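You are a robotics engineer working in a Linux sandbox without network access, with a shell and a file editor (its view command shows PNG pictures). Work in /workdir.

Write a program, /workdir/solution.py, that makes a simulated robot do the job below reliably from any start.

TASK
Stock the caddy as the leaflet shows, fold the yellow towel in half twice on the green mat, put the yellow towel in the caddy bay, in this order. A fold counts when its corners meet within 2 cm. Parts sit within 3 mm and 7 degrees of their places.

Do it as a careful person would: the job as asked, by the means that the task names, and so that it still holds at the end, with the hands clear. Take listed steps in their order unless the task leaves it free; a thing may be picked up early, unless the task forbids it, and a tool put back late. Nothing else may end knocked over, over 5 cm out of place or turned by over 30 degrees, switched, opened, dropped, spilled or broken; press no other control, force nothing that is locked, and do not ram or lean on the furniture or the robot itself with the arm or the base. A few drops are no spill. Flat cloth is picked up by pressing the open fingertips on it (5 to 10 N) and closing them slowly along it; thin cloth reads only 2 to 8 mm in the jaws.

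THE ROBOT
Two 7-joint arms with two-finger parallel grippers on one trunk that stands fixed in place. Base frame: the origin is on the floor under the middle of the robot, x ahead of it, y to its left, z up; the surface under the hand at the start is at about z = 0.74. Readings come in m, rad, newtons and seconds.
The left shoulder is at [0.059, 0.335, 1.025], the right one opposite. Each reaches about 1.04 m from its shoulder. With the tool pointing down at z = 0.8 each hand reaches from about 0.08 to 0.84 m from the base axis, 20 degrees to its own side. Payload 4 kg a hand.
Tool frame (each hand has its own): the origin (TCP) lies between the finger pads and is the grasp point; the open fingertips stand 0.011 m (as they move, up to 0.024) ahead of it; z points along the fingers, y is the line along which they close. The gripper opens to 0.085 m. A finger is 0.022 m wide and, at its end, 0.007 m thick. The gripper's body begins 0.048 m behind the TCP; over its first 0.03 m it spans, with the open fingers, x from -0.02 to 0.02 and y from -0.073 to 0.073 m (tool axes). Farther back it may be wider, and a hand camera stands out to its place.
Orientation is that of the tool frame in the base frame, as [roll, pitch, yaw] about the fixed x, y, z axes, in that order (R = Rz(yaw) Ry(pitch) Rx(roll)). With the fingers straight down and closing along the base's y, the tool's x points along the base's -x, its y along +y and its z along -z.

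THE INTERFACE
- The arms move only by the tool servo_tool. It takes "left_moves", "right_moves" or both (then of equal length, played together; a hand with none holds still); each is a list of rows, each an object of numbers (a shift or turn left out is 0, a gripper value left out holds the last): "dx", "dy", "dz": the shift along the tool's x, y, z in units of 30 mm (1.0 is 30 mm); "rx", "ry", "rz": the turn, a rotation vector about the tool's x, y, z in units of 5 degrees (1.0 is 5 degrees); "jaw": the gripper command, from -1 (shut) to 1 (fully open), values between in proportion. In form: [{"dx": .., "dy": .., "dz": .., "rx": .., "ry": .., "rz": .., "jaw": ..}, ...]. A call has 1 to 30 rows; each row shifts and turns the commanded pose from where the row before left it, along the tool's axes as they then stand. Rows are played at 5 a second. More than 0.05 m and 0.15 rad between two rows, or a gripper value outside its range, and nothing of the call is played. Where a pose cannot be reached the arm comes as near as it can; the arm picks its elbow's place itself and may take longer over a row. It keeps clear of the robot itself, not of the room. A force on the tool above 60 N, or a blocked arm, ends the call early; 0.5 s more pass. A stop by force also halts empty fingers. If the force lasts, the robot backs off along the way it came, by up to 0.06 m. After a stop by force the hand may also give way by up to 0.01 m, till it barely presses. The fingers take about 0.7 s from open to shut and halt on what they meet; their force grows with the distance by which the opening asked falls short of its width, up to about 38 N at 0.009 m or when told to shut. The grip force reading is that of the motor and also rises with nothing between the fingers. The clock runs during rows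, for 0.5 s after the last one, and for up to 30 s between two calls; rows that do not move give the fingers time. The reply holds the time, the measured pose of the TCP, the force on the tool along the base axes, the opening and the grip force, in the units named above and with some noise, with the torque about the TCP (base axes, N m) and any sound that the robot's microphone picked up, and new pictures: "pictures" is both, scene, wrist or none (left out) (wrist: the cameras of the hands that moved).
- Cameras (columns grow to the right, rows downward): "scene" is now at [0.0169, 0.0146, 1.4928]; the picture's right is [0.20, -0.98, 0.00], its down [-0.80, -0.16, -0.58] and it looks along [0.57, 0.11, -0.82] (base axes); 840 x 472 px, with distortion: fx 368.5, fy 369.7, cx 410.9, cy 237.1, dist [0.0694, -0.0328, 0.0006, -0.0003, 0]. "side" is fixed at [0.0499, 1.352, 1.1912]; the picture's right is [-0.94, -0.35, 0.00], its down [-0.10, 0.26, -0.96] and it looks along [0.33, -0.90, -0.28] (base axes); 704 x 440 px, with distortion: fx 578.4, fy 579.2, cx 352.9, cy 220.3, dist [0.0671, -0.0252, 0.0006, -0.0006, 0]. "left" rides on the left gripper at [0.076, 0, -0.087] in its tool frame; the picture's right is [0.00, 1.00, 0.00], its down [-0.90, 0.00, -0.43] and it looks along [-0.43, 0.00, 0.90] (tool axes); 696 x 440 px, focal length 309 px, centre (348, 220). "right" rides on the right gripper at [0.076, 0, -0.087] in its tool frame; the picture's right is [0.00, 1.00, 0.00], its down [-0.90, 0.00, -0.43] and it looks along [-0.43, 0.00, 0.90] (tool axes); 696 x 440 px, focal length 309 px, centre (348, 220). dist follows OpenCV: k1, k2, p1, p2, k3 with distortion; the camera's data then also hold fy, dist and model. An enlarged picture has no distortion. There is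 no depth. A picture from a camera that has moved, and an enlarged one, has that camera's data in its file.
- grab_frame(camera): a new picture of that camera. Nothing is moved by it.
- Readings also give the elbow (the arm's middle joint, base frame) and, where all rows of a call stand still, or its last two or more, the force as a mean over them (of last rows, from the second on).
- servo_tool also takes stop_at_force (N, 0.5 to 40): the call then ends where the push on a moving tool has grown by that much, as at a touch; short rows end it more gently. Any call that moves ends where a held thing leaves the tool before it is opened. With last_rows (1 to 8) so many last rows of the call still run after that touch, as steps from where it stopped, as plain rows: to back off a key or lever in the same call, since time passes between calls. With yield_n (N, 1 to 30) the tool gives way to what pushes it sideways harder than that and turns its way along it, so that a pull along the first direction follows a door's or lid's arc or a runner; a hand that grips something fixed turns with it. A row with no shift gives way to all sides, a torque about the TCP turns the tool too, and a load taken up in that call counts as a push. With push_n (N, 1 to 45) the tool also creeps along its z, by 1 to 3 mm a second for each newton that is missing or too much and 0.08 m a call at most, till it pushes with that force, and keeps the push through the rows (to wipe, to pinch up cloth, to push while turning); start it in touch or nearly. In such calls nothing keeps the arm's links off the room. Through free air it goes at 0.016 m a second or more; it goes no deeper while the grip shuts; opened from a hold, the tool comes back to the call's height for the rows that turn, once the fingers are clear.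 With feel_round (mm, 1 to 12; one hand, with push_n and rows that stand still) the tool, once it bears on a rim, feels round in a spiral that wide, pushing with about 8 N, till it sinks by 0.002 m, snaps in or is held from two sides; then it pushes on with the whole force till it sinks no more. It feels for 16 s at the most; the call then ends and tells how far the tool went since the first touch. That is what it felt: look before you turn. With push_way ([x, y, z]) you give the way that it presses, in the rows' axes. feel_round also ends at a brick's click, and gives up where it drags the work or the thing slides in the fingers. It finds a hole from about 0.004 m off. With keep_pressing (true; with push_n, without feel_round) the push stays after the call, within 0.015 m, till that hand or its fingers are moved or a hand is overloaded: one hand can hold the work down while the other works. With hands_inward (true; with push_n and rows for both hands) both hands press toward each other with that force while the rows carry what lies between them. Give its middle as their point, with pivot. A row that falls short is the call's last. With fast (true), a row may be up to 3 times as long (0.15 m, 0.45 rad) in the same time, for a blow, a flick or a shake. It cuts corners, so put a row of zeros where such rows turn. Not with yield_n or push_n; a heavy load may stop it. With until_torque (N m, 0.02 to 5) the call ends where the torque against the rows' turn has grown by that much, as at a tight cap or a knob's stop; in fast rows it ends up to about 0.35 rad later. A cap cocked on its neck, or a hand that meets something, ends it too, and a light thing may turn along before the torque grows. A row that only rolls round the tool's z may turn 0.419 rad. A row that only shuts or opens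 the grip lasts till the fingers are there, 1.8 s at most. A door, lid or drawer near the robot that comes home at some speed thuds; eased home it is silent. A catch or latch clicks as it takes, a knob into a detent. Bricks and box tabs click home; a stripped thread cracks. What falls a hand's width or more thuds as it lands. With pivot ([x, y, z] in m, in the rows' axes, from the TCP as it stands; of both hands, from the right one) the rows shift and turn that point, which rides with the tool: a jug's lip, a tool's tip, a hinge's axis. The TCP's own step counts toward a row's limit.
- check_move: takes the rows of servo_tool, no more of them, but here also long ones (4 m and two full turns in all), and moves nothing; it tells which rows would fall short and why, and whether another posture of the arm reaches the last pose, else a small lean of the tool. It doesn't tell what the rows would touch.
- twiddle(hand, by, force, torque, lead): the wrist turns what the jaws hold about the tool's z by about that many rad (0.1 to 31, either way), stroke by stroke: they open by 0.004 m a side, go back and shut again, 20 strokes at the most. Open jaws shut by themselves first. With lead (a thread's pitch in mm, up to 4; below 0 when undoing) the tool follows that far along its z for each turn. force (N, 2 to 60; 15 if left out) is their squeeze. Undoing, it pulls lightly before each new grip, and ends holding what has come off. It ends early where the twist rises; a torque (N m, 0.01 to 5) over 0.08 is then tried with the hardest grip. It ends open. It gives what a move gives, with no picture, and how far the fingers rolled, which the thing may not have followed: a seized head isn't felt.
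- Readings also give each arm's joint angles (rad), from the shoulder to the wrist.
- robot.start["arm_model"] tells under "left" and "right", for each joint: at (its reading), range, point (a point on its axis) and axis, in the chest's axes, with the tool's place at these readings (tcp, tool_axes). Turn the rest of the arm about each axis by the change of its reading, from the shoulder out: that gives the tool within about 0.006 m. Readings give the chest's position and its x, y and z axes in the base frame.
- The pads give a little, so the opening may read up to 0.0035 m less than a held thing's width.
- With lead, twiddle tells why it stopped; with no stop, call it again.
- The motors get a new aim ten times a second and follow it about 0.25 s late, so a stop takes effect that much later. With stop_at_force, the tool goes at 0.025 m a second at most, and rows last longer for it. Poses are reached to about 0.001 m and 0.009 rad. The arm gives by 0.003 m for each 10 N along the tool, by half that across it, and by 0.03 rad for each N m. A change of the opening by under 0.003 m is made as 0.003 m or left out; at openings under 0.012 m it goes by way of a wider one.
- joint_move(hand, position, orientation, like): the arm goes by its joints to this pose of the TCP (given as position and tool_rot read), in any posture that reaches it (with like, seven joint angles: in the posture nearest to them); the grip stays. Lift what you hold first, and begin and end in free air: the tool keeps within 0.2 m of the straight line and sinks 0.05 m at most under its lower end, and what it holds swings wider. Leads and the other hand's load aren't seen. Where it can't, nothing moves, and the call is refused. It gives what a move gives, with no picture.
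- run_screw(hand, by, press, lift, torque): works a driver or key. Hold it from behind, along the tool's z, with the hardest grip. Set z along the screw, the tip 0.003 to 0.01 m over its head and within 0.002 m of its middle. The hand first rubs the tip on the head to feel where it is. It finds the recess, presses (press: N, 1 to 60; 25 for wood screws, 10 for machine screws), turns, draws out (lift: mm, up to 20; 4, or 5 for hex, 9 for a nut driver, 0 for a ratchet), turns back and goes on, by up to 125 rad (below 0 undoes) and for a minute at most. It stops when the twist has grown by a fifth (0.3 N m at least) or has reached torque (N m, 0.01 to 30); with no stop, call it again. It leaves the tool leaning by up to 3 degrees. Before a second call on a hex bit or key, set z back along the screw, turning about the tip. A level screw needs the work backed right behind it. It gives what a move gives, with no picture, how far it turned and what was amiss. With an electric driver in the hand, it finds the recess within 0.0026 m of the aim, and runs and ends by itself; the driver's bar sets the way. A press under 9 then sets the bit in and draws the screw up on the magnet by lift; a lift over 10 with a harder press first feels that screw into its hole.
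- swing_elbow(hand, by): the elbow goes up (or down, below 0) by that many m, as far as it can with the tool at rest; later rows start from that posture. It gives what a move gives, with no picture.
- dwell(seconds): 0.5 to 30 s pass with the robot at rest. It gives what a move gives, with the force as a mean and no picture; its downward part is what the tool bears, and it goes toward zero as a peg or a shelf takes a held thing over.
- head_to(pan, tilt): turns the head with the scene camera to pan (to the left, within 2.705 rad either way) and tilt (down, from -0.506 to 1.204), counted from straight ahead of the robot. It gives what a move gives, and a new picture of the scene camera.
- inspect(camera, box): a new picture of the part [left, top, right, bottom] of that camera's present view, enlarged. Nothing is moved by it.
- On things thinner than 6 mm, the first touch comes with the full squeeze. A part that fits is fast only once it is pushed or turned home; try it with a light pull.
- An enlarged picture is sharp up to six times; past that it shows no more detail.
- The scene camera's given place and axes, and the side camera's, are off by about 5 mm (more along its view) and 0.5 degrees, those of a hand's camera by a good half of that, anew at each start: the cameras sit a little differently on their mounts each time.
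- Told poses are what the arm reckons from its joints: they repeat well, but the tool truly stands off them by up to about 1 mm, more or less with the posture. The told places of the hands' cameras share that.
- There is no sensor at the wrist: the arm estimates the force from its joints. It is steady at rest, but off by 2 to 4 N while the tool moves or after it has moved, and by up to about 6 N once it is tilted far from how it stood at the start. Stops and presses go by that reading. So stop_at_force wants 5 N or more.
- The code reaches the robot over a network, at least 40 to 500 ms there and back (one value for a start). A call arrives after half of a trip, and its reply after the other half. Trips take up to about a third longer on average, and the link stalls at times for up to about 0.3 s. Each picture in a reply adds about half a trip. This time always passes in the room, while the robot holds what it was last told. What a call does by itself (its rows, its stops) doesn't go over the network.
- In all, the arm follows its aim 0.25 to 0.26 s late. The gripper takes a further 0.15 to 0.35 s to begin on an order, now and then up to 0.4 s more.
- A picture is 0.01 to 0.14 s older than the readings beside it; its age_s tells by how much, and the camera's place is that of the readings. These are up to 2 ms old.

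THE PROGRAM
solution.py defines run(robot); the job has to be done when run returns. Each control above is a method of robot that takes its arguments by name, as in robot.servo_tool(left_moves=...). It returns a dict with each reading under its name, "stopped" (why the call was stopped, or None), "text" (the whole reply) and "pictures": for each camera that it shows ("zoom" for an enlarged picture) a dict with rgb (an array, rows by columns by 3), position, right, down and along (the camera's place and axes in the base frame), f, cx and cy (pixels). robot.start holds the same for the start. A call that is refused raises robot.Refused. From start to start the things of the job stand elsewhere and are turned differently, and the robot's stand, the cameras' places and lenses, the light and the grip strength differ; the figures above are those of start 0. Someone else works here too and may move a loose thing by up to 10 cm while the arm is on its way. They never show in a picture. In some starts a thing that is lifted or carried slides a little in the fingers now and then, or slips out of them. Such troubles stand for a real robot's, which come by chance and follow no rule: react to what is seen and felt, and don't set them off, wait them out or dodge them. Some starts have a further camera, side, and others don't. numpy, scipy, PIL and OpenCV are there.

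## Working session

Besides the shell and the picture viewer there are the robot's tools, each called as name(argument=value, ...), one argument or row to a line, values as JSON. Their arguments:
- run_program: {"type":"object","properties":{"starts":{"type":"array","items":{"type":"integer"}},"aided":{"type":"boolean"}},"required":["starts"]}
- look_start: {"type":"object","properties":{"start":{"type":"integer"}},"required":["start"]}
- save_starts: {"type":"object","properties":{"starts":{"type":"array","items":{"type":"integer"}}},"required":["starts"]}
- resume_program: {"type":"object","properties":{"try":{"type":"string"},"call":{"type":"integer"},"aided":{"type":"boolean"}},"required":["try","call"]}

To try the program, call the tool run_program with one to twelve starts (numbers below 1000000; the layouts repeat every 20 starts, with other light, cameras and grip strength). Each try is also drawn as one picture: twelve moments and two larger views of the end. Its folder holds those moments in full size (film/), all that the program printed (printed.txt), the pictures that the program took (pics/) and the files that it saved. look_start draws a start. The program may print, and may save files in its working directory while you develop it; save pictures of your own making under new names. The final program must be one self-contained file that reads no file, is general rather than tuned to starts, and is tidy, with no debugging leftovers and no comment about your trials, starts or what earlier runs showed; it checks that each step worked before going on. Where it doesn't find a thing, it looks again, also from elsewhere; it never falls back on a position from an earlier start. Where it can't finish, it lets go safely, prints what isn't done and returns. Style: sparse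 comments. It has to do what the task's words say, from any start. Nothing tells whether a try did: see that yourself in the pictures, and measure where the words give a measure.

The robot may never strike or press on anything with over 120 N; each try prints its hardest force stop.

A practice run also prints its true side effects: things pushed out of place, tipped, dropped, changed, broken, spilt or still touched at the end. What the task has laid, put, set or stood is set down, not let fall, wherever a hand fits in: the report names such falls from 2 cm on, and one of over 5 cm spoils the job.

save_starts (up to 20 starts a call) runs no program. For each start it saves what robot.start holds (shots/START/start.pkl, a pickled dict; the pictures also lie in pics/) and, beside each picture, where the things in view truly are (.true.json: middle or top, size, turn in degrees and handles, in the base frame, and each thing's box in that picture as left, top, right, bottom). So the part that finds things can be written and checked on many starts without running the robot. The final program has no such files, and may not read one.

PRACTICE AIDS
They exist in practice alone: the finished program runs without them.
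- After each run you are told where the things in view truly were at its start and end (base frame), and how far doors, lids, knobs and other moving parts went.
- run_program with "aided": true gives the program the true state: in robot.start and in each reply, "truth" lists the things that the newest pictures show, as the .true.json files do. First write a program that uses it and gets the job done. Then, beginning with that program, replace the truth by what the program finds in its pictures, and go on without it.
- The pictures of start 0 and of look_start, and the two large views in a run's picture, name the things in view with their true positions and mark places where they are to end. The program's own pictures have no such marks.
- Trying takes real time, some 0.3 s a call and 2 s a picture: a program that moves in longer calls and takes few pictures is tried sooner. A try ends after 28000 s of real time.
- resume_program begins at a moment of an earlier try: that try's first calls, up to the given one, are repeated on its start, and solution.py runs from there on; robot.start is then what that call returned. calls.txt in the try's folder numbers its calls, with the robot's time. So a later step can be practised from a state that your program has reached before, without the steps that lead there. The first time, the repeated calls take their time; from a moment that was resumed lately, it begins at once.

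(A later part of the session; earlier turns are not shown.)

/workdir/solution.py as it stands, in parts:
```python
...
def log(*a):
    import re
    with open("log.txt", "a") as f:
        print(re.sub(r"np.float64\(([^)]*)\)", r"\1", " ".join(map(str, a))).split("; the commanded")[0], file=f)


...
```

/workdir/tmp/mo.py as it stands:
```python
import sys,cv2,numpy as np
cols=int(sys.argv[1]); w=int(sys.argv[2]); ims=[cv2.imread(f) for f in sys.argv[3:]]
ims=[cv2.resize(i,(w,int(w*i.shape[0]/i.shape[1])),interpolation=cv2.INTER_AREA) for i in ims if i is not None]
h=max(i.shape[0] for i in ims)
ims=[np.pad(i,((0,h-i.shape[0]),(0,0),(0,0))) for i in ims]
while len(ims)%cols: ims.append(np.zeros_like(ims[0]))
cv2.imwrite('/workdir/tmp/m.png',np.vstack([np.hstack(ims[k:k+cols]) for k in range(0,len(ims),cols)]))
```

```bash
cd /workdir && ls runs/102_start118/zh* runs/102_start113/zh* runs/102_start119/zh* runs/102_start112/zh* | tr '\n' ' '; grep -E -A14 "^   strip" runs/102_start118/log.txt | cut -c1-170 | head -36; grep -E -A14 "^   strip" runs/102_start119/log.txt | cut -c1-170 | head -50
```

```text
runs/102_start112/zh05_1.jpg runs/102_start112/zh05_2.jpg runs/102_start112/zh05_3.jpg runs/102_start112/zh05_4.jpg runs/102_start112/zh05_c.jpg runs/102_start112/zh24_1.jpg runs/102_start112/zh24_2.jpg runs/102_start112/zh24_3.jpg runs/102_start112/zh24_4.jpg runs/102_start112/zh24_c.jpg runs/102_start113/zh08_1.jpg runs/102_start113/zh08_2.jpg runs/102_start113/zh08_3.jpg runs/102_start113/zh08_4.jpg runs/102_start113/zh08_c.jpg runs/102_start113/zh13_1.jpg runs/102_start113/zh13_2.jpg runs/102_start113/zh13_3.jpg runs/102_start113/zh13_4.jpg runs/102_start113/zh13_c.jpg runs/102_start118/zh12_1.jpg runs/102_start118/zh12_2.jpg runs/102_start118/zh12_3.jpg runs/102_start118/zh12_4.jpg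 runs/102_start118/zh12_c.jpg runs/102_start118/zh16_1.jpg runs/102_start118/zh16_2.jpg runs/102_start118/zh16_3.jpg runs/102_start118/zh16_4.jpg runs/102_start118/zh16_c.jpg runs/102_start118/zh20_1.jpg runs/102_start118/zh20_2.jpg runs/102_start118/zh20_3.jpg runs/102_start118/zh20_4.jpg runs/102_start118/zh20_c.jpg runs/102_start119/zh06_1.jpg runs/102_start119/zh06_2.jpg runs/102_start119/zh06_3.jpg runs/102_start119/zh06_4.jpg runs/102_start119/zh06_c.jpg runs/102_start119/zh10_1.jpg runs/102_start119/zh10_2.jpg runs/102_start119/zh10_3.jpg runs/102_start119/zh10_4.jpg runs/102_start119/zh10_c.jpg runs/102_start119/zh14_1.jpg runs/102_start119/zh14_2.jpg runs/102_start119/zh14_3.jpg runs/102_start119/zh14_4.jpg runs/102_start119/zh14_c.jpg runs/102_start119/zh19_1.jpg runs/102_start119/zh19_2.jpg runs/102_start119/zh19_3.jpg runs/102_start119/zh19_4.jpg runs/102_start119/zh19_c.jpg    strip {'bare': 0.0095, 'bite': 0.006, 'inset': 0.011, 'graze': 0.11, 'sink': 0.025, 'over': 0.001, 'push': 6, 'bias': 0.0015} [(3.46, -0.05), (-1.26, -0.45), (3.46, -0
   edge [-1, 1]
   edge [-1, 1, 9] [-4, -2, 3] [-1.3  0.3  4.6] 0.0416
   edge [-3, 8, 13] [-6, -3, 3] [-1.6 -0.9  5.6] 0.0357
   gaps drawn [((3, 0), [1, -1, 2]), ((2, 1), [-2, 6, 2])]
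   centre right moved [2, 0] edge 298
   down [3.1, 6.3] [6.6, 5.7] [-0.05, -0.45]
   gaps gathered [((0, 3), [-9, 18, 3]), ((1, 2), [-8, -19, 0])]
   pinched line [0.0023, 0.0021]
   gaps both [((0, 3), [-8, 17, 3]), ((1, 2), [-6, -21, 0])]
   halves true [-144, -122, 133, 150]
   halves left cam [-145, 150]
=== 13 384.9 folds 1 area 0.49 box [173, 295] short [18, 2, 1, 9] stray 13 0.47 [[506, 318, 743], [593, 63, 745], [598, 50, 743], [498, 326, 746]]
   gaps now [((2, 1), [13, -5, 2]), ((0, 3), [8, -8, 3])]
   scatter 11 top [2, -9] tips 4 tip [-8, -5]
--
   strip {'bare': 0.0095, 'bite': 0.006, 'inset': 0.011, 'graze': 0.11, 'sink': 0.025, 'over': 0.001, 'push': 6, 'bias': 0.0015} [(3.45, -0.05), (-1.26, -0.45), (3.45, -0
   edge [-1, 1]
   edge [-2, 9, 9] [-4, -1, 3] [-0.6  0.5  5.9] 0.0407
   gaps drawn [((3, 0), [-3, -2, 2]), ((2, 1), [0, 7, 2])]
   centre right moved [1, 1] edge 303
   down [2.9, 6.5] [6.7, 5.9] [-0.05, -0.45]
   gaps gathered [((0, 3), [-2, 16, 0]), ((2, 1), [-2, 6, 2])]
   pinched line [0.0023, 0.0021]
   gaps both [((0, 3), [-3, 18, 0]), ((2, 1), [2, 12, 1])]
   halves true [-146, -134, 130, 147]
   halves left cam [-146, 145]
=== 17 545.9 folds 1 area 0.50 box [171, 295] short [11, 3, 2, 8] stray 9 0.48 [[515, 317, 743], [593, 55, 745], [596, 52, 743], [508, 332, 743]]
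   gaps now [((2, 1), [3, -3, 2]), ((0, 3), [15, -7, 0])]
   scatter 2 top [-2, 0] tips 2 tip [-8, -5]
   scatter 14 top [0, -14] tips 2 tip [-12, -4]
--
   strip {'bare': 0.0095, 'bite': 0.006, 'inset': 0.011, 'graze': 0.11, 'sink': 0.025, 'over': 0.001, 'push': 6, 'bias': 0.0015} [(3.44, -0.05), (-1.27, -0.45), (3.44, -0
   edge [-1, 1]
   edge [-1, 9, 8] [-3, -1, 3] [1.2 1.8 5.7] 0.0407
   gaps drawn [((3, 0), [-1, -3, 2]), ((2, 1), [-1, 4, 2])]
   strip {'bare': 0.0095, 'bite': 0.006, 'inset': 0.011, 'graze': 0.11, 'sink': 0.025, 'over': 0.001, 'push': 6, 'bias': 0.0015} [(3.53, -0.05), (-1.19, -0.6), (3.53, -0.
   edge [0, 1]
   edge [0, 9, 9] [0, 0, 2] [0.9 0.8 6.3] 0.0303
   gaps drawn [((2, 3), [-4, -8, 19]), ((1, 0), [0, 3, 2])]
   centre right moved [0, 9] edge 324
   down [1.9, 6.6] [5.8, 4.8] [-0.05, -0.45]
   gaps gathered [((2, 3), [-5, -7, 19]), ((1, 0), [-1, 3, 2])]
   pinched line [0.0033, 0.0021]
   gaps both [((2, 3), [0, -17, 20]), ((1, 0), [4, 19, 9])]
   halves true [-151, -133, 133, 150]
   halves left cam [-156, 150]
   widths [0.0033, 0.0021]
   gaps hanging max 75 xy 74 [[5, -49, 52], [0, 0, 22], [-9, -3, 22], [0, 25, 43]]
   gaps laid max 61 xy 57 [[-31, -48, 1], [0, 0, 4], [2, -5, 4], [-18, 8, 20]]
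   gaps fold2 max 60 xy 57 [[-30, -48, 1], [0, 0, 3], [3, -4, 3], [-17, 7, 20]]
--
   strip {'bare': 0.0095, 'bite': 0.006, 'inset': 0.011, 'graze': 0.11, 'sink': 0.025, 'over': 0.001, 'push': 6, 'bias': 0.0015} [(3.52, -0.05), (-1.19, -0.6), (3.52, -0.
   edge [-2, 1]
   edge [-4, 2, 8] [-1, -1, 2] [1.9 2.4 4.4] 0.0324
   edge [-7, 7, 13] [-2, -2, 2] [1.4 1.1 6. ] 0.0285
   gaps drawn [((3, 2), [-1, -3, 2]), ((0, 1), [-3, -1, 2])]
   centre right moved [0, 1] edge 328
   down [2.6, 6.3] [4.6, 5.1] [-0.05, -0.45]
   gaps gathered [((2, 3), [-8, 18, 2]), ((0, 1), [6, 13, 0])]
   pinched line [0.0024, 0.0036]
   gaps both [((2, 3), [-17, 31, 1]), ((0, 1), [9, 22, 0])]
   halves true [-158, -136, 132, 163]
   halves left cam [-161, 162]
=== 11 450.8 folds 1 area 0.50 box [154, 324] short [19, 1, 4, 12] stray 16 0.48 [[592, 103, 743], [594, 123, 743], [504, 381, 743], [477, 403, 744]]
   gaps now [((0, 1), [20, 2, 0]), ((2, 3), [22, -27, 1])]
   scatter 23 top [1, -13] tips 23 tip [-11, -5]
--
   strip {'bare': 0.0095, 'bite': 0.006, 'inset': 0.011, 'graze': 0.11, 'sink': 0.025, 'over': 0.001, 'push': 6, 'bias': 0.0015} [(3.53, -0.05), (-1.19, -0.6), (3.53, -0.
   edge [0, 2]
   edge [-1, 6, 8] [1, 0, 2] [2.3 1.6 7. ] 0.0327
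   edge [0, 12, 12] [-2, -2, 2] [2.1 2.8 5.3] 0.03
   gaps drawn [((2, 3), [2, -6, 7]), ((1, 0), [-2, 6, 2])]
   centre right moved [1, 1] edge 328
   down [2.0, 7.0] [5.8, 4.3] [-0.05, -0.45]
   gaps gathered [((2, 3), [2, -6, 7]), ((1, 0), [-4, 4, 2])]
   pinched line [0.0036, 0.0021]
   gaps both [((2, 3), [6, -15, 7]), ((1, 0), [0, 10, 2])]
   halves true [-146, -136, 132, 147]
   halves left cam [-146, 148]
   widths [0.0036, 0.0021]
   gaps hanging max 29 xy 29 [[11, -10, 46], [0, 0, 26], [-3, 1, 27], [10, 19, 42]]
   gaps laid max 26 xy 26 [[-19, 5, 2], [0, 0, 1], [7, 4, 2], [-7, 14, 11]]
--
   strip {'bare': 0.0095, 'bite': 0.006, 'inset': 0.011, 'graze': 0.11, 'sink': 0.025, 'over': 0.001, 'push': 6, 'bias': 0.0015} [(3.54, -0.05), (-1.18, -0.6), (3.54, -0.
   edge [1, 3]
```

```bash
cd /workdir && awk '/def second_fold/,/def (take_square|clamp|carry)/' runs/069_start11/solution.py | head -120; awk '/def gather/,/def check_hold/' runs/069_start11/solution.py; grep -n "^V = \|V.update" runs/069_start11/solution.py
```

```text
    def second_fold(self, grips, length):
        self.hover(grips)
        self.centre_grip("left", grips["left"], -0.005)
        zoom(self, "left", "zb%02d" % self.round)
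        self.centre_grip("right", grips["right"], 0.011)
        aims(self, grips)
        self.gather(grips)
        p, inward = self.pos("left"), at(-0.025 * left_of(grips["left"].closing), 0)
        self.go({"left": [(p + 0.005 * UP,), (p + 0.03 * UP, None, 0.034), (p + inward + 0.03 * UP,)]}, speed=0.08)
        zoom(self, "left", "zg%02d" % self.round)
        self.move("left", p + inward + 0.004 * UP, speed=0.06)
        self.nip(grips, 0.0026)
        bar, drop = Bar(self), length / 2 - 0.017
        end = np.array([placed(self.caddy, BAY)[0] - 0.004, self.mat[1] - 0.14])
        bar.go((bar.middle, drop + 0.03), speed=0.1)
        bar.lay(end, -Y, drop, 0.1, 0.011, 0.0)
        self.let_go({h: -Y for h in HANDS}, 0.02, 0.0)
        gaps(self, "fold2", -Y, X, True)

    def clamp(self, grips):
    def gather(self, grips):
        """Presses the fingertips on the cloth and draws it up into a ridge between them."""
        poses = {h: grip.pose() for h, grip in grips.items()}
        if self.go({h: [(p + 0.03 * UP, R), (p + 0.007 * UP,)] for h, (p, R) in poses.items()}, speed=0.1)["stopped"]:
            raise Lost
        rows = {}
        for h, grip in grips.items():
            widths = np.linspace(grip.w, 0.014, 6)
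            slide = bool(grip.tilt) * np.sign(poses[h][1][:2, 1] @ grip.closing) * (widths[0] - widths[1]) / 2 / 0.03
            rows[h] = [{"jaw": self.jaw[h]}] * 4 + [{"dy": slide, "jaw": 2 * w / MAX_OPEN - 1} for w in widths[1:]]
        self.play(rows, push_n=5)
        log("   down", [round(1000 * (self.fingertips(h)[2] - MAT), 1) for h in grips], [round(self.force(h)[2], 1) for h in grips], [grips[h].side for h in grips])

    def nip(self, grips, least=0.0):
        self.go({h: [(self.pos(h) + z / 1000 * UP, None, 0.0) for z in (1, 1.5, 2, 2.5, 3, 3.5, 4, 6, 12, 20, 28)] for h in grips})
        self.check_hold(grips, least)

    def check_hold(self, grips, least=0.0):
```

```bash
cd /workdir && python3 tmp/mo.py 4 470 runs/102_start118/zh16_{1,2,3,4}.jpg runs/102_start119/zh14_{1,2,3,4}.jpg runs/102_start113/zh08_{1,2,3,4}.jpg runs/102_start116/zh*_{1,2,3,4}.jpg 2>&1 | tail -1; ls runs/102_start116/zh*; ls runs/069_start11/z* runs/069_start4/z* runs/055_start6/z*
```

```text
runs/102_start116/zh05_1.jpg
runs/102_start116/zh05_2.jpg
runs/102_start116/zh05_3.jpg
runs/102_start116/zh05_4.jpg
runs/102_start116/zh05_c.jpg
runs/102_start116/zh06_1.jpg
runs/102_start116/zh06_2.jpg
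runs/102_start116/zh06_3.jpg
runs/102_start116/zh06_4.jpg
runs/102_start116/zh06_c.jpg
runs/055_start6/zb03.jpg
runs/055_start6/zg03.jpg
runs/069_start11/zb04.jpg
runs/069_start11/zb11.jpg
runs/069_start11/zc12.jpg
runs/069_start11/zg04.jpg
runs/069_start11/zg11.jpg
runs/069_start4/zb07.jpg
runs/069_start4/zb14.jpg
runs/069_start4/zc15.jpg
runs/069_start4/zg07.jpg
runs/069_start4/zg14.jpg
```

View /workdir/tmp/m.png

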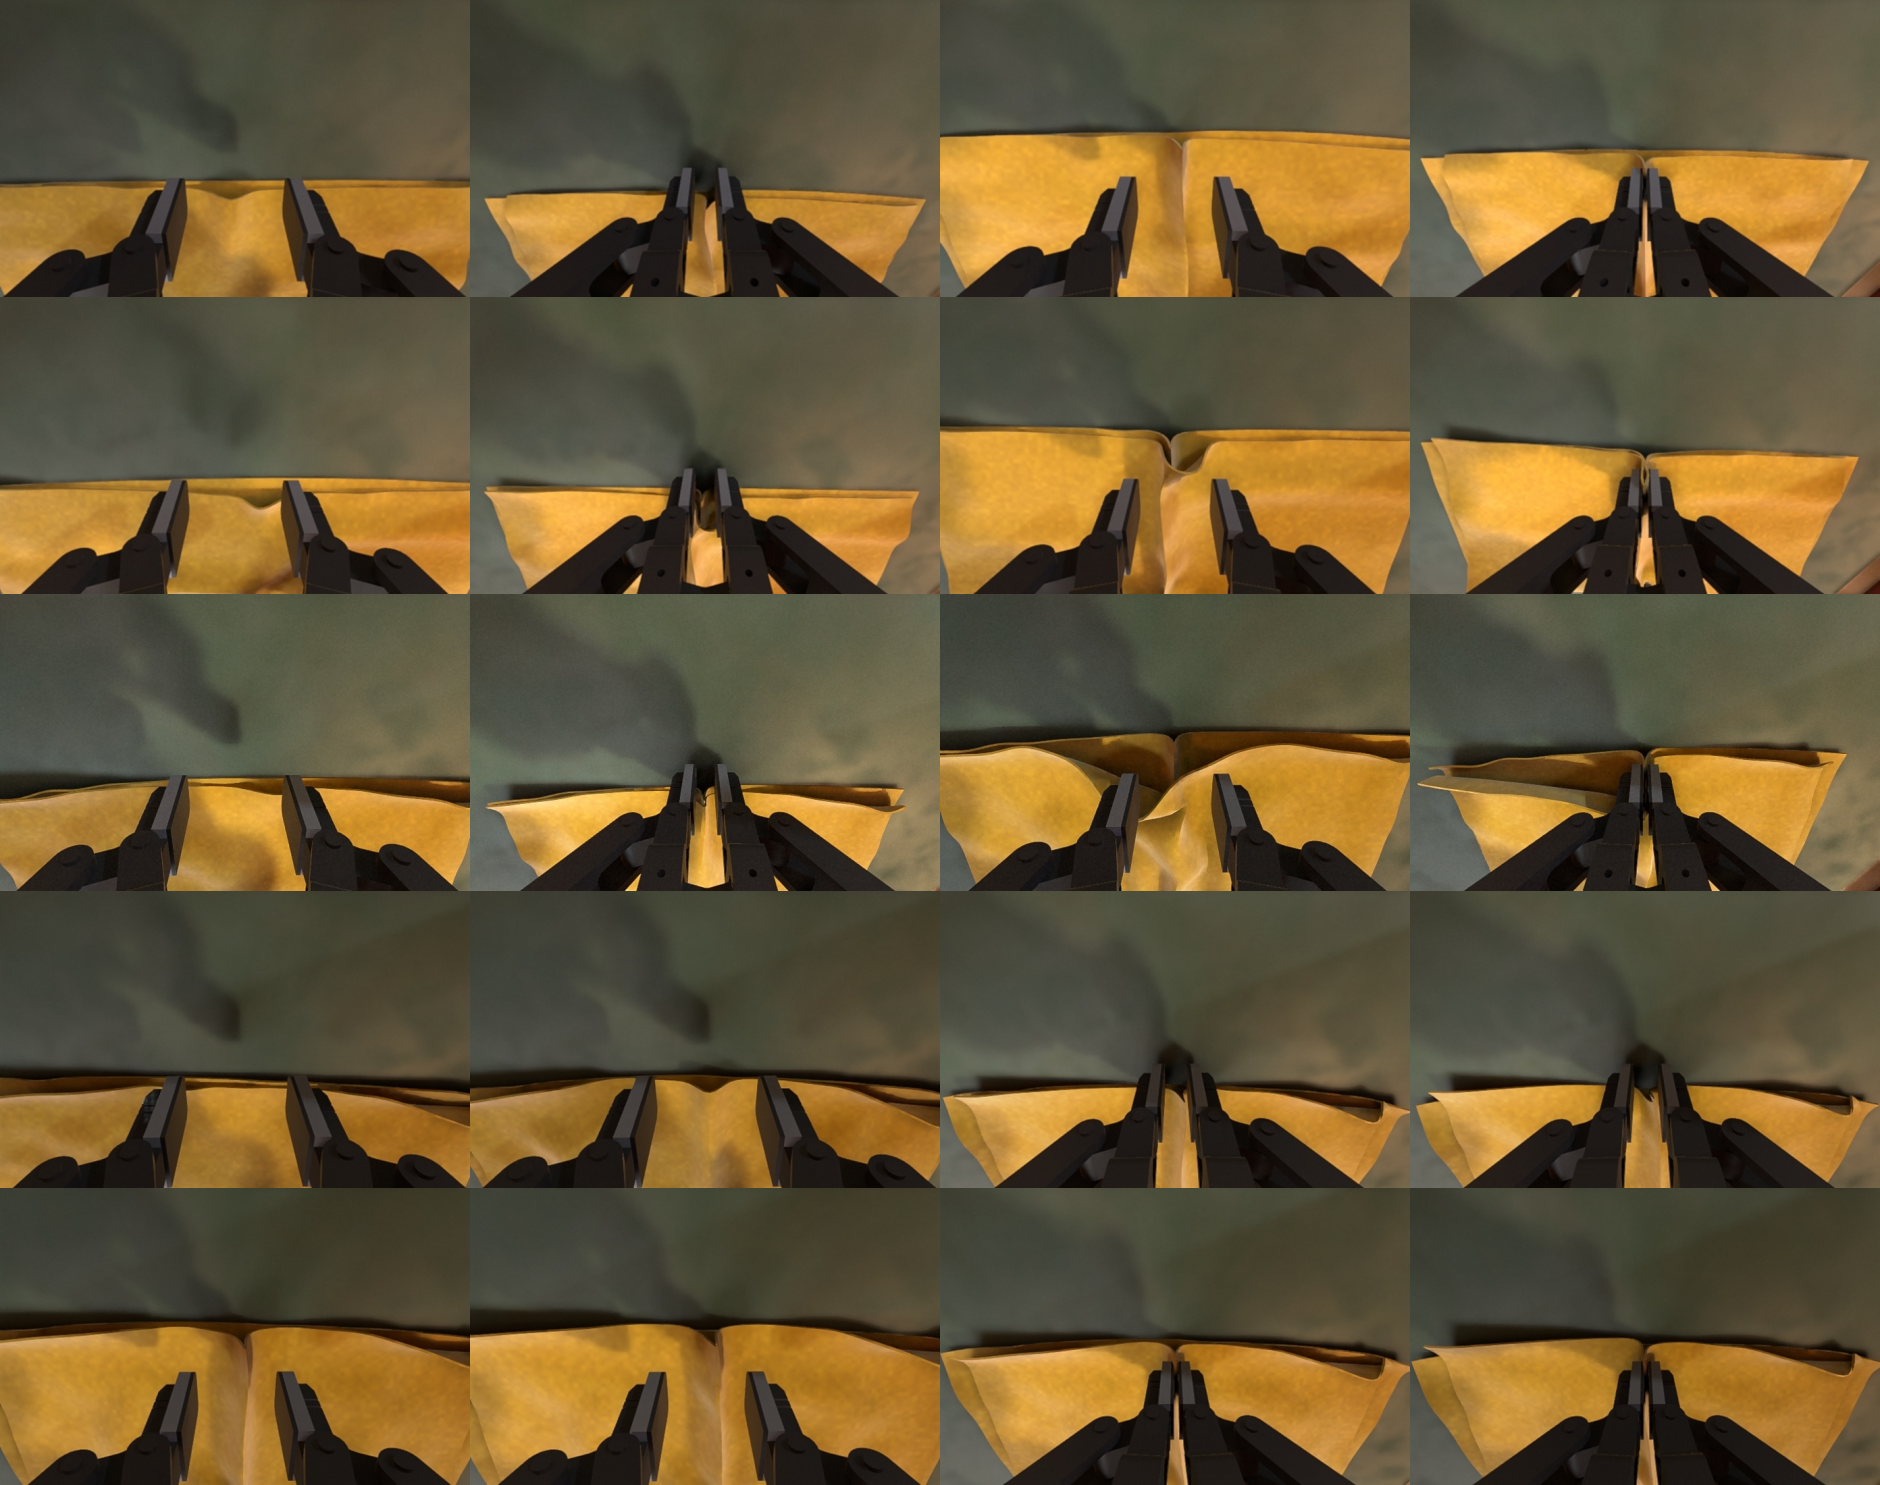

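```bash
cd /workdir && for d in runs/055_* runs/069_*; do echo $d; grep -E -B8 "gaps fold2|pinched \[0.00[0-9]*, 0.00[0-9]*\]" $d/log.txt | awk '/folds 1/{p=1} /folds [02]/{p=0} p' | grep -E "gaps|pinched|centre left" | cut -c1-130; done 2>/dev/null | head -130; awk '/def first_fold/,/def second_fold/' runs/069_start11/solution.py;  awk '/def line_grips/,/def centre_grip/' runs/069_start11/solution.py
```

```text
runs/055_start0
runs/055_start1
   centre left moved [0, -27] edge 336
   pinched [0.004, 0.0024]
   gaps fold2 max 14 [(3, [0, 0, 1]), (2, [-6, 4, 3]), (1, [-4, -9, 4]), (0, [-3, -2, 15])]
runs/055_start10
   centre left moved [-3, -26] edge 308
   pinched [0.004, 0.0029]
   gaps fold2 max 16 [(1, [0, 0, 1]), (3, [-15, 5, 2]), (2, [-8, 6, 3]), (0, [-13, 2, 5])]
runs/055_start11
   centre left moved [0, -25] edge 303
   pinched [0.0041, 0.0075]
   gaps fold2 max 32 [(1, [0, 0, 3]), (2, [-28, 12, 7]), (3, [-25, 15, 11]), (0, [-22, 11, 23])]
runs/055_start2
   centre left moved [2, -24] edge 310
   pinched [0.0035, 0.0024]
   gaps fold2 max 34 [(0, [0, 0, 1]), (1, [6, 1, 2]), (3, [30, -16, 3]), (2, [9, -3, 21])]
runs/055_start3
   centre left moved [0, -25] edge 304
   pinched [0.0032, 0.0019]
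   gaps fold2 max 31 [(0, [0, 0, 1]), (3, [18, 5, 1]), (1, [25, 19, 3]), (2, [11, 10, 11])]
runs/055_start4
runs/055_start5
   centre left moved [-2, -25] edge 303
   pinched [0.0035, 0.002]
   gaps fold2 max 33 [(2, [0, 0, 1]), (1, [11, -13, 3]), (0, [-7, 7, 5]), (3, [8, -7, 31])]
runs/055_start6
   centre left moved [2, -25] edge 305
   pinched [0.0044, 0.0024]
   gaps fold2 max 13 [(3, [0, 0, 1]), (0, [-7, 4, 4]), (1, [-11, 4, 6]), (2, [-9, 6, 9])]
runs/055_start7
   centre left moved [-1, -25] edge 299
   pinched [0.0044, 0.0023]
   gaps fold2 max 18 [(1, [0, 0, 1]), (2, [7, 1, 1]), (0, [-7, 3, 5]), (3, [3, -10, 13])]
runs/055_start8
runs/055_start9
   centre left moved [2, -25] edge 333
   pinched [0.0023, 0.0023]
   centre left moved [0, -26] edge 294
   pinched [0.0036, 0.0039]
   gaps fold2 max 46 [(0, [0, 0, 4]), (2, [27, -24, 7]), (1, [40, 20, 10]), (3, [2, 15, 10])]
runs/069_start0
runs/069_start1
   centre left moved [1, -26] edge 305
   pinched [0.0044, 0.0024]
   gaps fold2 max 23 [(2, [0, 0, 4]), (1, [-10, 2, 6]), (3, [-3, -20, 7]), (0, [-12, 1, 8])]
   pinched [0.0036, 0.0024]
   pinched [0.008, 0.0092]
runs/069_start10
   centre left moved [1, -26] edge 335
   pinched [0.0036, 0.002]
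   gaps fold2 max 25 [(0, [0, 0, 1]), (1, [-15, -3, 1]), (2, [-16, 9, 3]), (3, [7, 9, 3])]
   centre left moved [-2, -25] edge 333
   pinched [0.002, 0.0023]
   pinched [0.0023, 0.0076]
   centre left moved [0, -25] edge 337
   pinched [0.0036, 0.0032]
   gaps fold2 max 37 [(0, [0, 0, 1]), (2, [37, 4, 1]), (3, [31, 2, 1]), (1, [25, -10, 7])]
runs/069_start11
   centre left moved [0, -25] edge 304
   pinched [0.0043, 0.0029]
   gaps fold2 max 14 [(0, [0, 0, 1]), (3, [9, 2, 1]), (1, [1, 4, 11]), (2, [2, 6, 13])]
   centre left moved [1, -24] edge 304
   pinched [0.0052, 0.0023]
   gaps fold2 max 20 [(2, [0, 0, 3]), (3, [-6, -1, 4]), (1, [12, -7, 11]), (0, [-2, -1, 13])]
runs/069_start2
   centre left moved [0, -23] edge 330
   pinched [0.0019, 0.0016]
   pinched [0.0019, 0.0029]
   centre left moved [-2, -24] edge 333
   pinched [0.0035, 0.0016]
   gaps fold2 max 18 [(2, [0, 0, 1]), (3, [15, 4, 2]), (1, [-1, 1, 3]), (0, [1, 0, 13])]
runs/069_start3
runs/069_start4
   centre left moved [-3, -25] edge 307
   pinched [0.0024, 0.0044]
   pinched [0.002, 0.002]
   centre left moved [-1, -24] edge 306
   pinched [0.0041, 0.0027]
   gaps fold2 max 17 [(3, [0, 0, 1]), (0, [-10, -1, 4]), (1, [-11, 2, 12]), (2, [-10, 3, 14])]
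runs/069_start5
runs/069_start6
   centre left moved [-1, -25] edge 303
   pinched [0.004, 0.0028]
   gaps fold2 max 28 [(2, [0, 0, 1]), (3, [-2, -4, 2]), (1, [25, -11, 3]), (0, [3, 0, 9])]
runs/069_start7
   centre left moved [-2, -25] edge 331
   pinched [0.0039, 0.0016]
   gaps fold2 max 29 [(3, [0, 0, 1]), (1, [-16, -4, 2]), (2, [-14, -1, 2]), (0, [-10, -12, 25])]
runs/069_start8
   pinched [0.0024, 0.0027]
runs/069_start9
   centre left moved [2, -27] edge 291
   pinched [0.0039, 0.0029]
   gaps fold2 max 21 [(0, [0, 0, 1]), (2, [14, -16, 1]), (1, [3, -13, 3]), (3, [3, -2, 11])]
   pinched [0.0023, 0.0023]
    def first_fold(self, grips):
        self.hover(grips)
        length = max(SIDES, key=lambda side: abs(side - norm(grips["left"].xy - grips["right"].xy) - 0.042))
        for h in HANDS:
            self.centre_grip(h, grips[h], 0.021, length)
        aims(self, grips)
        self.pinch(grips)
        bar, way, drop = Bar(self), -left_of(heading(SKEW)), length / 2 - 0.017
        end = np.array([np.clip(0.56, self.mat[0] - 0.02, self.mat[0] + 0.04), self.mat[1] - 0.12])
        bar.go((bar.middle, drop + 0.03), speed=0.1)
        bar.lay(end, way, drop, 0.16, 0.008, SKEW)
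        spots = {h: (self.pos(h) - at(0.025 * way, 0), self.rot(h)) for h in HANDS}
        self.let_go({h: way for h in HANDS}, 0.016, 0.025, False)
        gaps(self, "fold1", way, heading(SKEW), True)
        self.go({h: [(p + 0.04 * UP, R), (p,)] for h, (p, R) in spots.items()}, speed=0.1)
        self.drag({h: ROLL * way for h in HANDS})
        self.rise(HANDS)
        gaps(self, "rolled", way, heading(SKEW), True)

    def second_fold(self, grips, length):
    def line_grips(self, quad, swing_to, insets):
        """Top grips at both ends of the line that halves the quad from side to side, closing across that line."""
        a, b, c, d = max((np.roll(quad, k, 0) for k in range(4)), key=lambda q: unit(q[0] + q[1] - q[2] - q[3])[1])
        ends = (a + b) / 2, (c + d) / 2
        swing, closing = wrap(swing_to - bearing(ends[0] - ends[1])), -left_of(unit(ends[0] - ends[1]))
        ways = [Grip(xy + inset * unit(quad.mean(0) - xy) - 0.022 * closing, closing, 0.044).ways(h, self.posts(), swing, side_cost=10.0 if h == "left" else 1.0)
                for h, xy, inset in zip(HANDS, ends, insets)]
        return best_pair(*ways)[0]

    def centre_grip(self, hand, grip, inset, length=0.0):
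```

```bash
cd /workdir && python3 tmp/mo.py 5 380 runs/069_start*/zg*.jpg runs/055_start*/zg*.jpg; ls runs/069_start*/zg*.jpg runs/055_start*/zg*.jpg | sed 's/runs.//' | tr '\n' ' '
```

```text
055_start1/zg05.jpg 055_start10/zg05.jpg 055_start11/zg10.jpg 055_start2/zg05.jpg 055_start3/zg05.jpg 055_start5/zg07.jpg 055_start6/zg03.jpg 055_start7/zg05.jpg 055_start9/zg08.jpg 055_start9/zg09.jpg 069_start1/zg06.jpg 069_start10/zg10.jpg 069_start10/zg18.jpg 069_start10/zg25.jpg 069_start11/zg04.jpg 069_start11/zg11.jpg 069_start2/zg07.jpg 069_start2/zg11.jpg 069_start4/zg07.jpg 069_start4/zg14.jpg 069_start6/zg16.jpg 069_start7/zg05.jpg 069_start9/zg04.jpg 069_start9/zg05.jpg 
```

View /workdir/tmp/m.png

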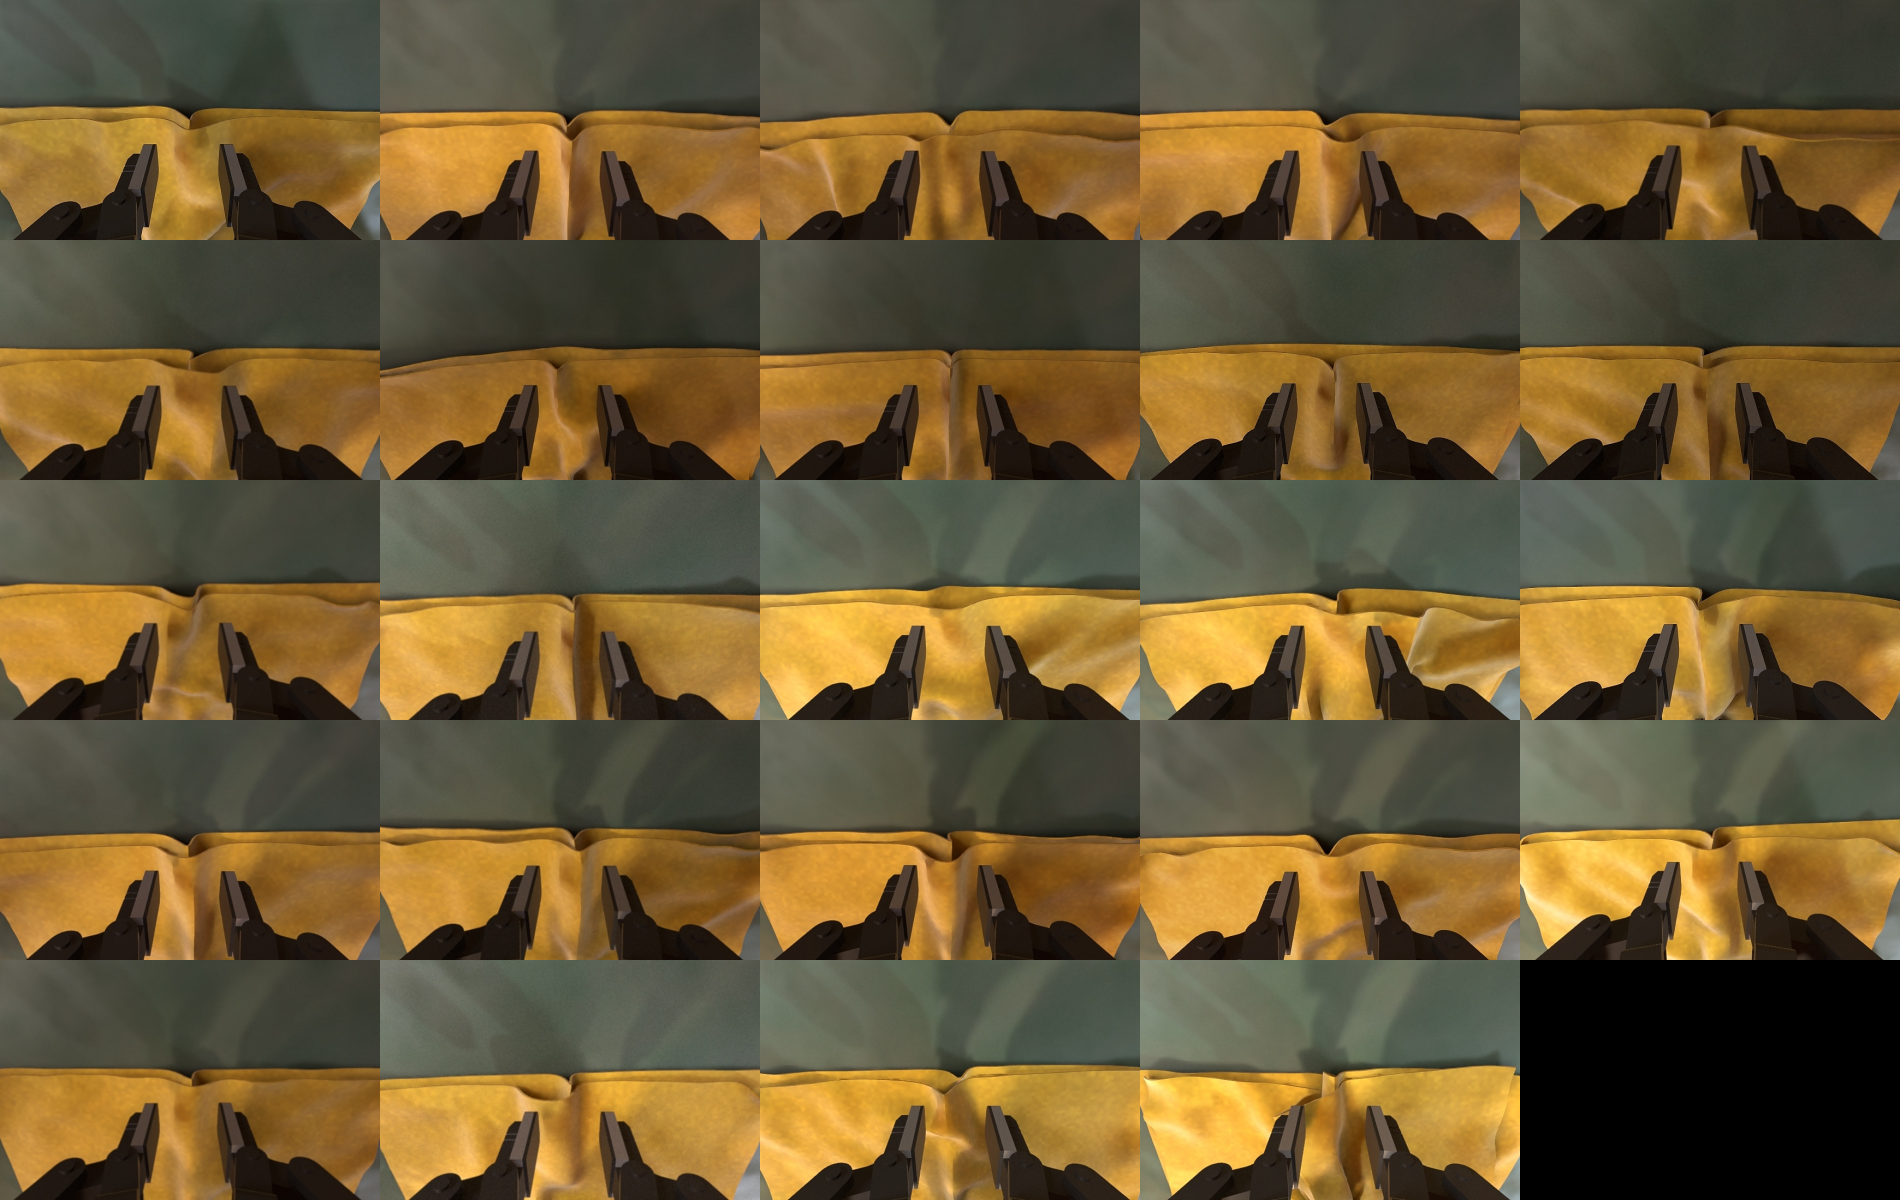

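```bash
cd /workdir && python3 - <<'E'
import glob,re
for f in sorted(glob.glob('runs/055_*/log.txt')+glob.glob('runs/069_*/log.txt')):
    L=open(f).read().split('\n')
    last={}
    for i,l in enumerate(L):
        s=l.strip()
        if s.startswith('gaps fold1'): last['f1']=s[11:]; j=i
        if s.startswith('gaps rolled'): last['r']=s[12:]
        if s.startswith('===') and 'folds 0' in s: last['flat']=re.search(r'short.*stray \d+',s)[0]
        if s.startswith('===') and 'folds 1' in s: last['half']=re.search(r'box.*stray \d+',s)[0]
        if s.startswith('pinched'): last['w']=s[8:]
        if s.startswith('gaps fold2'):
            print(f[5:-8], last.get('flat'),'|',last.get('half'),last['w']);print('    f1',last['f1'],' rolled',last.get('r'));print('    ',s[11:])
E
grep -n "^SKEW\|^ROLL\|SKEW =\|ROLL =\|SKEW," runs/069_start11/solution.py runs/055_start6/solution.py; awk '/def drag/,/def (line_grips|rise|let_go|shake_out)/' runs/069_start11/solution.py | head -20; awk '/def let_go\(/,/def shake_out/' runs/069_start11/solution.py;  awk '/def lay\(/,/^class Spreader/' runs/069_start11/solution.py; awk '/def next_step/,/def fold\(/' runs/069_start11/solution.py;  grep -n "line_grips(" runs/069_start11/solution.py; awk '/def centre_grip/,/def first_fold/' runs/069_start11/solution.py
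```

```text
055_start1 short [4, 8, 3, 1] stray 9 | box [157, 329] short [10, 9, 1, 1] stray 14 [0.004, 0.0024]
    f1 [((1, 0), [-26, 22, 7]), ((2, 3), [-2, 5, 16])]  rolled [((1, 0), [-18, 23, 9]), ((2, 3), [8, 3, 16])]
     max 14 [(3, [0, 0, 1]), (2, [-6, 4, 3]), (1, [-4, -9, 4]), (0, [-3, -2, 15])]
055_start10 short [5, 5, 9, 4] stray 10 | box [170, 308] short [8, 6, 1, 2] stray 6 [0.004, 0.0029]
    f1 [((3, 0), [-1, 3, 1]), ((2, 1), [0, 9, 12])]  rolled [((3, 0), [8, 4, 2]), ((2, 1), [12, 10, 15])]
     max 16 [(1, [0, 0, 1]), (3, [-15, 5, 2]), (2, [-8, 6, 3]), (0, [-13, 2, 5])]
055_start11 short [2, 8, 3, 7] stray 14 | box [170, 305] short [6, 7, 1, 2] stray 5 [0.0041, 0.0075]
    f1 [((3, 0), [0, 2, 14]), ((2, 1), [-2, 8, 1])]  rolled [((3, 0), [8, 2, 12]), ((2, 1), [6, 7, 4])]
     max 32 [(1, [0, 0, 3]), (2, [-28, 12, 7]), (3, [-25, 15, 11]), (0, [-22, 11, 23])]
055_start2 short [3, 5, 3, 3] stray 5 | box [170, 310] short [9, 7, 0, 1] stray 7 [0.0035, 0.0024]
    f1 [((1, 2), [-1, 7, 18]), ((0, 3), [2, 15, 0])]  rolled [((1, 2), [6, 9, 14]), ((3, 0), [-8, -10, 1])]
     max 34 [(0, [0, 0, 1]), (1, [6, 1, 2]), (3, [30, -16, 3]), (2, [9, -3, 21])]
055_start3 short [4, 9, 2, 3] stray 11 | box [169, 305] short [13, 5, 2, 1] stray 9 [0.0032, 0.0019]
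    f1 [((1, 2), [3, 7, 10]), ((0, 3), [1, 12, 13])]  rolled [((1, 2), [10, 8, 10]), ((0, 3), [11, 13, 15])]
     max 31 [(0, [0, 0, 1]), (3, [18, 5, 1]), (1, [25, 19, 3]), (2, [11, 10, 11])]
055_start5 short [1, 10, 3, 11] stray 7 | box [168, 306] short [5, 8, 3, 1] stray 8 [0.0035, 0.002]
    f1 [((0, 3), [9, -16, 20]), ((1, 2), [-20, -17, 1])]  rolled [((0, 3), [19, -14, 19]), ((1, 2), [-8, -16, 0])]
     max 33 [(2, [0, 0, 1]), (1, [11, -13, 3]), (0, [-7, 7, 5]), (3, [8, -7, 31])]
055_start6 short [4, 7, 11, 9] stray 9 | box [172, 308] short [11, 8, 2, 3] stray 8 [0.0044, 0.0024]
    f1 [((1, 2), [-1, 2, 1]), ((0, 3), [-2, 1, 9])]  rolled [((1, 2), [7, 6, 2]), ((0, 3), [3, 4, 9])]
     max 13 [(3, [0, 0, 1]), (0, [-7, 4, 4]), (1, [-11, 4, 6]), (2, [-9, 6, 9])]
055_start7 short [15, 7, 8, 1] stray 12 | box [171, 303] short [7, 11, 1, 1] stray 8 [0.0044, 0.0023]
    f1 [((0, 3), [8, -6, 6]), ((1, 2), [-7, -6, 2])]  rolled [((0, 3), [17, -5, 7]), ((1, 2), [3, -6, 0])]
     max 18 [(1, [0, 0, 1]), (2, [7, 1, 1]), (0, [-7, 3, 5]), (3, [3, -10, 13])]
055_start9 short [4, 7, 13, 5] stray 9 | box [159, 297] short [14, 10, 2, 2] stray 11 [0.0036, 0.0039]
    f1 [((0, 1), [0, -5, 11]), ((3, 2), [5, -2, 1])]  rolled [((0, 1), [8, -5, 11]), ((3, 2), [12, -4, 3])]
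     max 46 [(0, [0, 0, 4]), (2, [27, -24, 7]), (1, [40, 20, 10]), (3, [2, 15, 10])]
069_start1 short [2, 5, 11, 3] stray 9 | box [171, 306] short [8, 7, 2, 1] stray 7 [0.0044, 0.0024]
    f1 [((1, 2), [-3, 5, 0]), ((0, 3), [4, 9, 2])]  rolled [((1, 2), [6, 6, 2]), ((0, 3), [13, 9, 3])]
     max 23 [(2, [0, 0, 4]), (1, [-10, 2, 6]), (3, [-3, -20, 7]), (0, [-12, 1, 8])]
069_start10 short [7, 8, 5, 11] stray 10 | box [157, 335] short [11, 5, 4, 3] stray 8 [0.0036, 0.002]
    f1 [((1, 0), [-11, -1, 1]), ((2, 3), [0, 7, 1])]  rolled [((0, 1), [-6, 0, 2]), ((2, 3), [9, 8, 1])]
     max 25 [(0, [0, 0, 1]), (1, [-15, -3, 1]), (2, [-16, 9, 3]), (3, [7, 9, 3])]
069_start10 short [4, 8, 7, 3] stray 6 | box [158, 335] short [6, 8, 1, 3] stray 6 [0.0036, 0.0032]
    f1 [((3, 2), [-2, 1, 1]), ((0, 1), [4, 3, 2])]  rolled [((2, 3), [-9, -4, 2]), ((0, 1), [11, 4, 3])]
     max 37 [(0, [0, 0, 1]), (2, [37, 4, 1]), (3, [31, 2, 1]), (1, [25, -10, 7])]
069_start11 short [3, 4, 8, 4] stray 6 | box [171, 303] short [3, 14, 2, 1] stray 9 [0.0043, 0.0029]
    f1 [((0, 3), [1, -2, 13]), ((1, 2), [-3, -3, 4])]  rolled [((0, 3), [10, -2, 12]), ((1, 2), [6, -5, 2])]
     max 14 [(0, [0, 0, 1]), (3, [9, 2, 1]), (1, [1, 4, 11]), (2, [2, 6, 13])]
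069_start11 short [7, 9, 2, 1] stray 6 | box [171, 306] short [5, 8, 4, 1] stray 6 [0.0052, 0.0023]
    f1 [((2, 1), [-3, -8, 3]), ((3, 0), [4, -2, 1])]  rolled [((2, 1), [5, -8, 4]), ((3, 0), [13, -2, 4])]
     max 20 [(2, [0, 0, 3]), (3, [-6, -1, 4]), (1, [12, -7, 11]), (0, [-2, -1, 13])]
069_start2 short [2, 4, 4, 2] stray 5 | box [156, 334] short [5, 9, 1, 1] stray 6 [0.0035, 0.0016]
    f1 [((2, 3), [-5, -2, 0]), ((1, 0), [1, 0, 9])]  rolled [((2, 3), [6, -1, 2]), ((1, 0), [10, -2, 8])]
     max 18 [(2, [0, 0, 1]), (3, [15, 4, 2]), (1, [-1, 1, 3]), (0, [1, 0, 13])]
069_start4 short [1, 2, 5, 5] stray 3 | box [169, 302] short [6, 10, 2, 2] stray 7 [0.0041, 0.0027]
    f1 [((0, 3), [-2, -4, 1]), ((1, 2), [-2, -4, 4])]  rolled [((0, 3), [8, -2, 3]), ((1, 2), [7, -6, 0])]
     max 17 [(3, [0, 0, 1]), (0, [-10, -1, 4]), (1, [-11, 2, 12]), (2, [-10, 3, 14])]
069_start6 short [11, 7, 6, 2] stray 15 | box [171, 304] short [5, 8, 1, 1] stray 6 [0.004, 0.0028]
    f1 [((2, 1), [4, -14, 10]), ((3, 0), [2, -4, 3])]  rolled [((2, 1), [13, -13, 10]), ((3, 0), [9, -3, 5])]
     max 28 [(2, [0, 0, 1]), (3, [-2, -4, 2]), (1, [25, -11, 3]), (0, [3, 0, 9])]
069_start7 short [3, 6, 6, 8] stray 9 | box [158, 333] short [5, 8, 2, 1] stray 6 [0.0039, 0.0016]
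    f1 [((2, 3), [1, -7, 8]), ((1, 0), [8, 4, 20])]  rolled [((2, 3), [8, -6, 6]), ((1, 0), [18, 5, 21])]
     max 29 [(3, [0, 0, 1]), (1, [-16, -4, 2]), (2, [-14, -1, 2]), (0, [-10, -12, 25])]
069_start9 short [1, 5, 4, 0] stray 8 | box [176, 290] short [15, 11, 1, 2] stray 15 [0.0039, 0.0029]
    f1 [((1, 2), [-3, 1, 0]), ((0, 3), [0, 5, 7])]  rolled [((1, 2), [7, 3, 3]), ((0, 3), [11, 6, 7])]
     max 21 [(0, [0, 0, 1]), (2, [14, -16, 1]), (1, [3, -13, 3]), (3, [3, -2, 11])]
runs/069_start11/solution.py:16:ROLL_SIGN = {"left": -1, "right": 1}
runs/069_start11/solution.py:919:SKEW = 0.25
runs/069_start11/solution.py:921:ROLL = 0.011
runs/069_start11/solution.py:1428:                    grips = self.line_grips(quad, SKEW, (0.021, 0.021))
runs/055_start6/solution.py:16:ROLL_SIGN = {"left": -1, "right": 1}
runs/055_start6/solution.py:892:SKEW = 0.25
runs/055_start6/solution.py:893:ROLL = 0.011
runs/055_start6/solution.py:1244:        bar.go((end - (drop + 0.04) * way, drop + 0.03), angle=SKEW, speed=0.1)
runs/055_start6/solution.py:1349:                    grips = self.line_grips(quad, SKEW, (0.021, 0.021))
    def drag(self, shifts):
        """Sets the hovering fingertips down on the top layer and draws it along."""
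        rows = {}
        for h, shift in shifts.items():
            still = {"jaw": self.jaw[h]}
            rows[h] = [still] * 4 + [dict(still, **dict(zip(("dx", "dy", "dz"), self.rot(h).T @ at(shift, 0) / 4 / 0.03)))] * 4
        self.play(rows, push_n=4)
        log("   dragged", [(round(1000 * (self.fingertips(h)[2] - MAT), 1), round(self.force(h)[2], 1)) for h in shifts])
        self.go({h: [(self.pos(h) + 0.03 * UP,)] for h in shifts}, speed=0.1)

    def first_fold(self, grips):
        self.hover(grips)
        length = max(SIDES, key=lambda side: abs(side - norm(grips["left"].xy - grips["right"].xy) - 0.042))
        for h in HANDS:
            self.centre_grip(h, grips[h], 0.021, length)
        aims(self, grips)
        self.pinch(grips)
        bar, way, drop = Bar(self), -left_of(heading(SKEW)), length / 2 - 0.017
        end = np.array([np.clip(0.56, self.mat[0] - 0.02, self.mat[0] + 0.04), self.mat[1] - 0.12])
        bar.go((bar.middle, drop + 0.03), speed=0.1)
    def let_go(self, ways, w, sweep, rise=True):
        """Opens toward each hand's way and strokes on along it, so that the pinched ridge lies down flat."""
        start = {h: self.pos(h) for h in ways}
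        self.go({h: [(start[h] + at(way * w * k / 4, 0), None, w * k / 2) for k in (1, 2)] + [(None,)] * 2 for h, way in ways.items()})
        self.go({h: [self.leaning(h, start[h] + at(way * (w / 2 + k * sweep), z)) for k, z in ((1, 0), (1.3, 0.05))] for h, way in ways.items()}, speed=0.06)
        self.let_go_at = [p[:2] for p in start.values()]
        if rise:
            self.rise(ways)

    def shake_out(self, cloth, on_top):
    def lay(self, end, way, drop, graze, low, angle, speed=0.08, strict=True):
        """Draws the cloth, which hangs by drop, down along way until the fingertips are at end; first its tail skims along for graze."""
        start = end - (drop - 0.02 + graze) * way
        self.go((start, drop + 0.03), angle=angle, speed=speed + 0.02, strict=strict)
        self.go((start, drop + 0.006), (start + graze * way, drop - 0.022), (end - 0.03 * way, low + 0.022), (end, low), speed=speed, strict=strict)


class Spreader(Bench):
1271:    def line_grips(self, quad, swing_to, insets):
1418:                    grips = self.line_grips(quad, 0.0, (0.02, 0.011))
1428:                    grips = self.line_grips(quad, SKEW, (0.021, 0.021))
    def centre_grip(self, hand, grip, inset, length=0.0):
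        """Moves a hovering grip to the middle of its edge; what the edge lacks of length is rucked up at its far end."""
        inward = left_of(grip.closing) * (-1 if hand == "left" else 1)
        xy = grip.xy + grip.w / 2 * grip.closing
        cloth = self.close_look(hand, xy, 0.2)
        if not cloth.found:
            raise Lost
        edge = xy - inward * cloth.reach(xy, -inward, np.outer(np.linspace(-0.025, 0.025, 6), grip.closing))
        ahead, behind = (cloth.reach(edge, s * grip.closing, np.outer(np.linspace(0.012, 0.05, 8), inward)) for s in (1, -1))
        middle = edge + inset * inward + (ahead - behind + max(length - ahead - behind, 0) * grip.closing[0]) / 2 * grip.closing
        log("   centre", hand, "moved", mm([(middle - xy) @ grip.closing, (middle - xy) @ inward]), "edge", mm(ahead + behind))
        if abs((middle - xy) @ grip.closing) > 0.025 or norm(middle - xy) > 0.045:
            raise Lost
        grip.xy = middle - grip.w / 2 * grip.closing

    def drag(self, shifts):
        """Sets the hovering fingertips down on the top layer and draws it along."""
        rows = {}
        for h, shift in shifts.items():
            still = {"jaw": self.jaw[h]}
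            rows[h] = [still] * 4 + [dict(still, **dict(zip(("dx", "dy", "dz"), self.rot(h).T @ at(shift, 0) / 4 / 0.03)))] * 4
        self.play(rows, push_n=4)
        log("   dragged", [(round(1000 * (self.fingertips(h)[2] - MAT), 1), round(self.force(h)[2], 1)) for h in shifts])
        self.go({h: [(self.pos(h) + 0.03 * UP,)] for h in shifts}, speed=0.1)

    def first_fold(self, grips):
```

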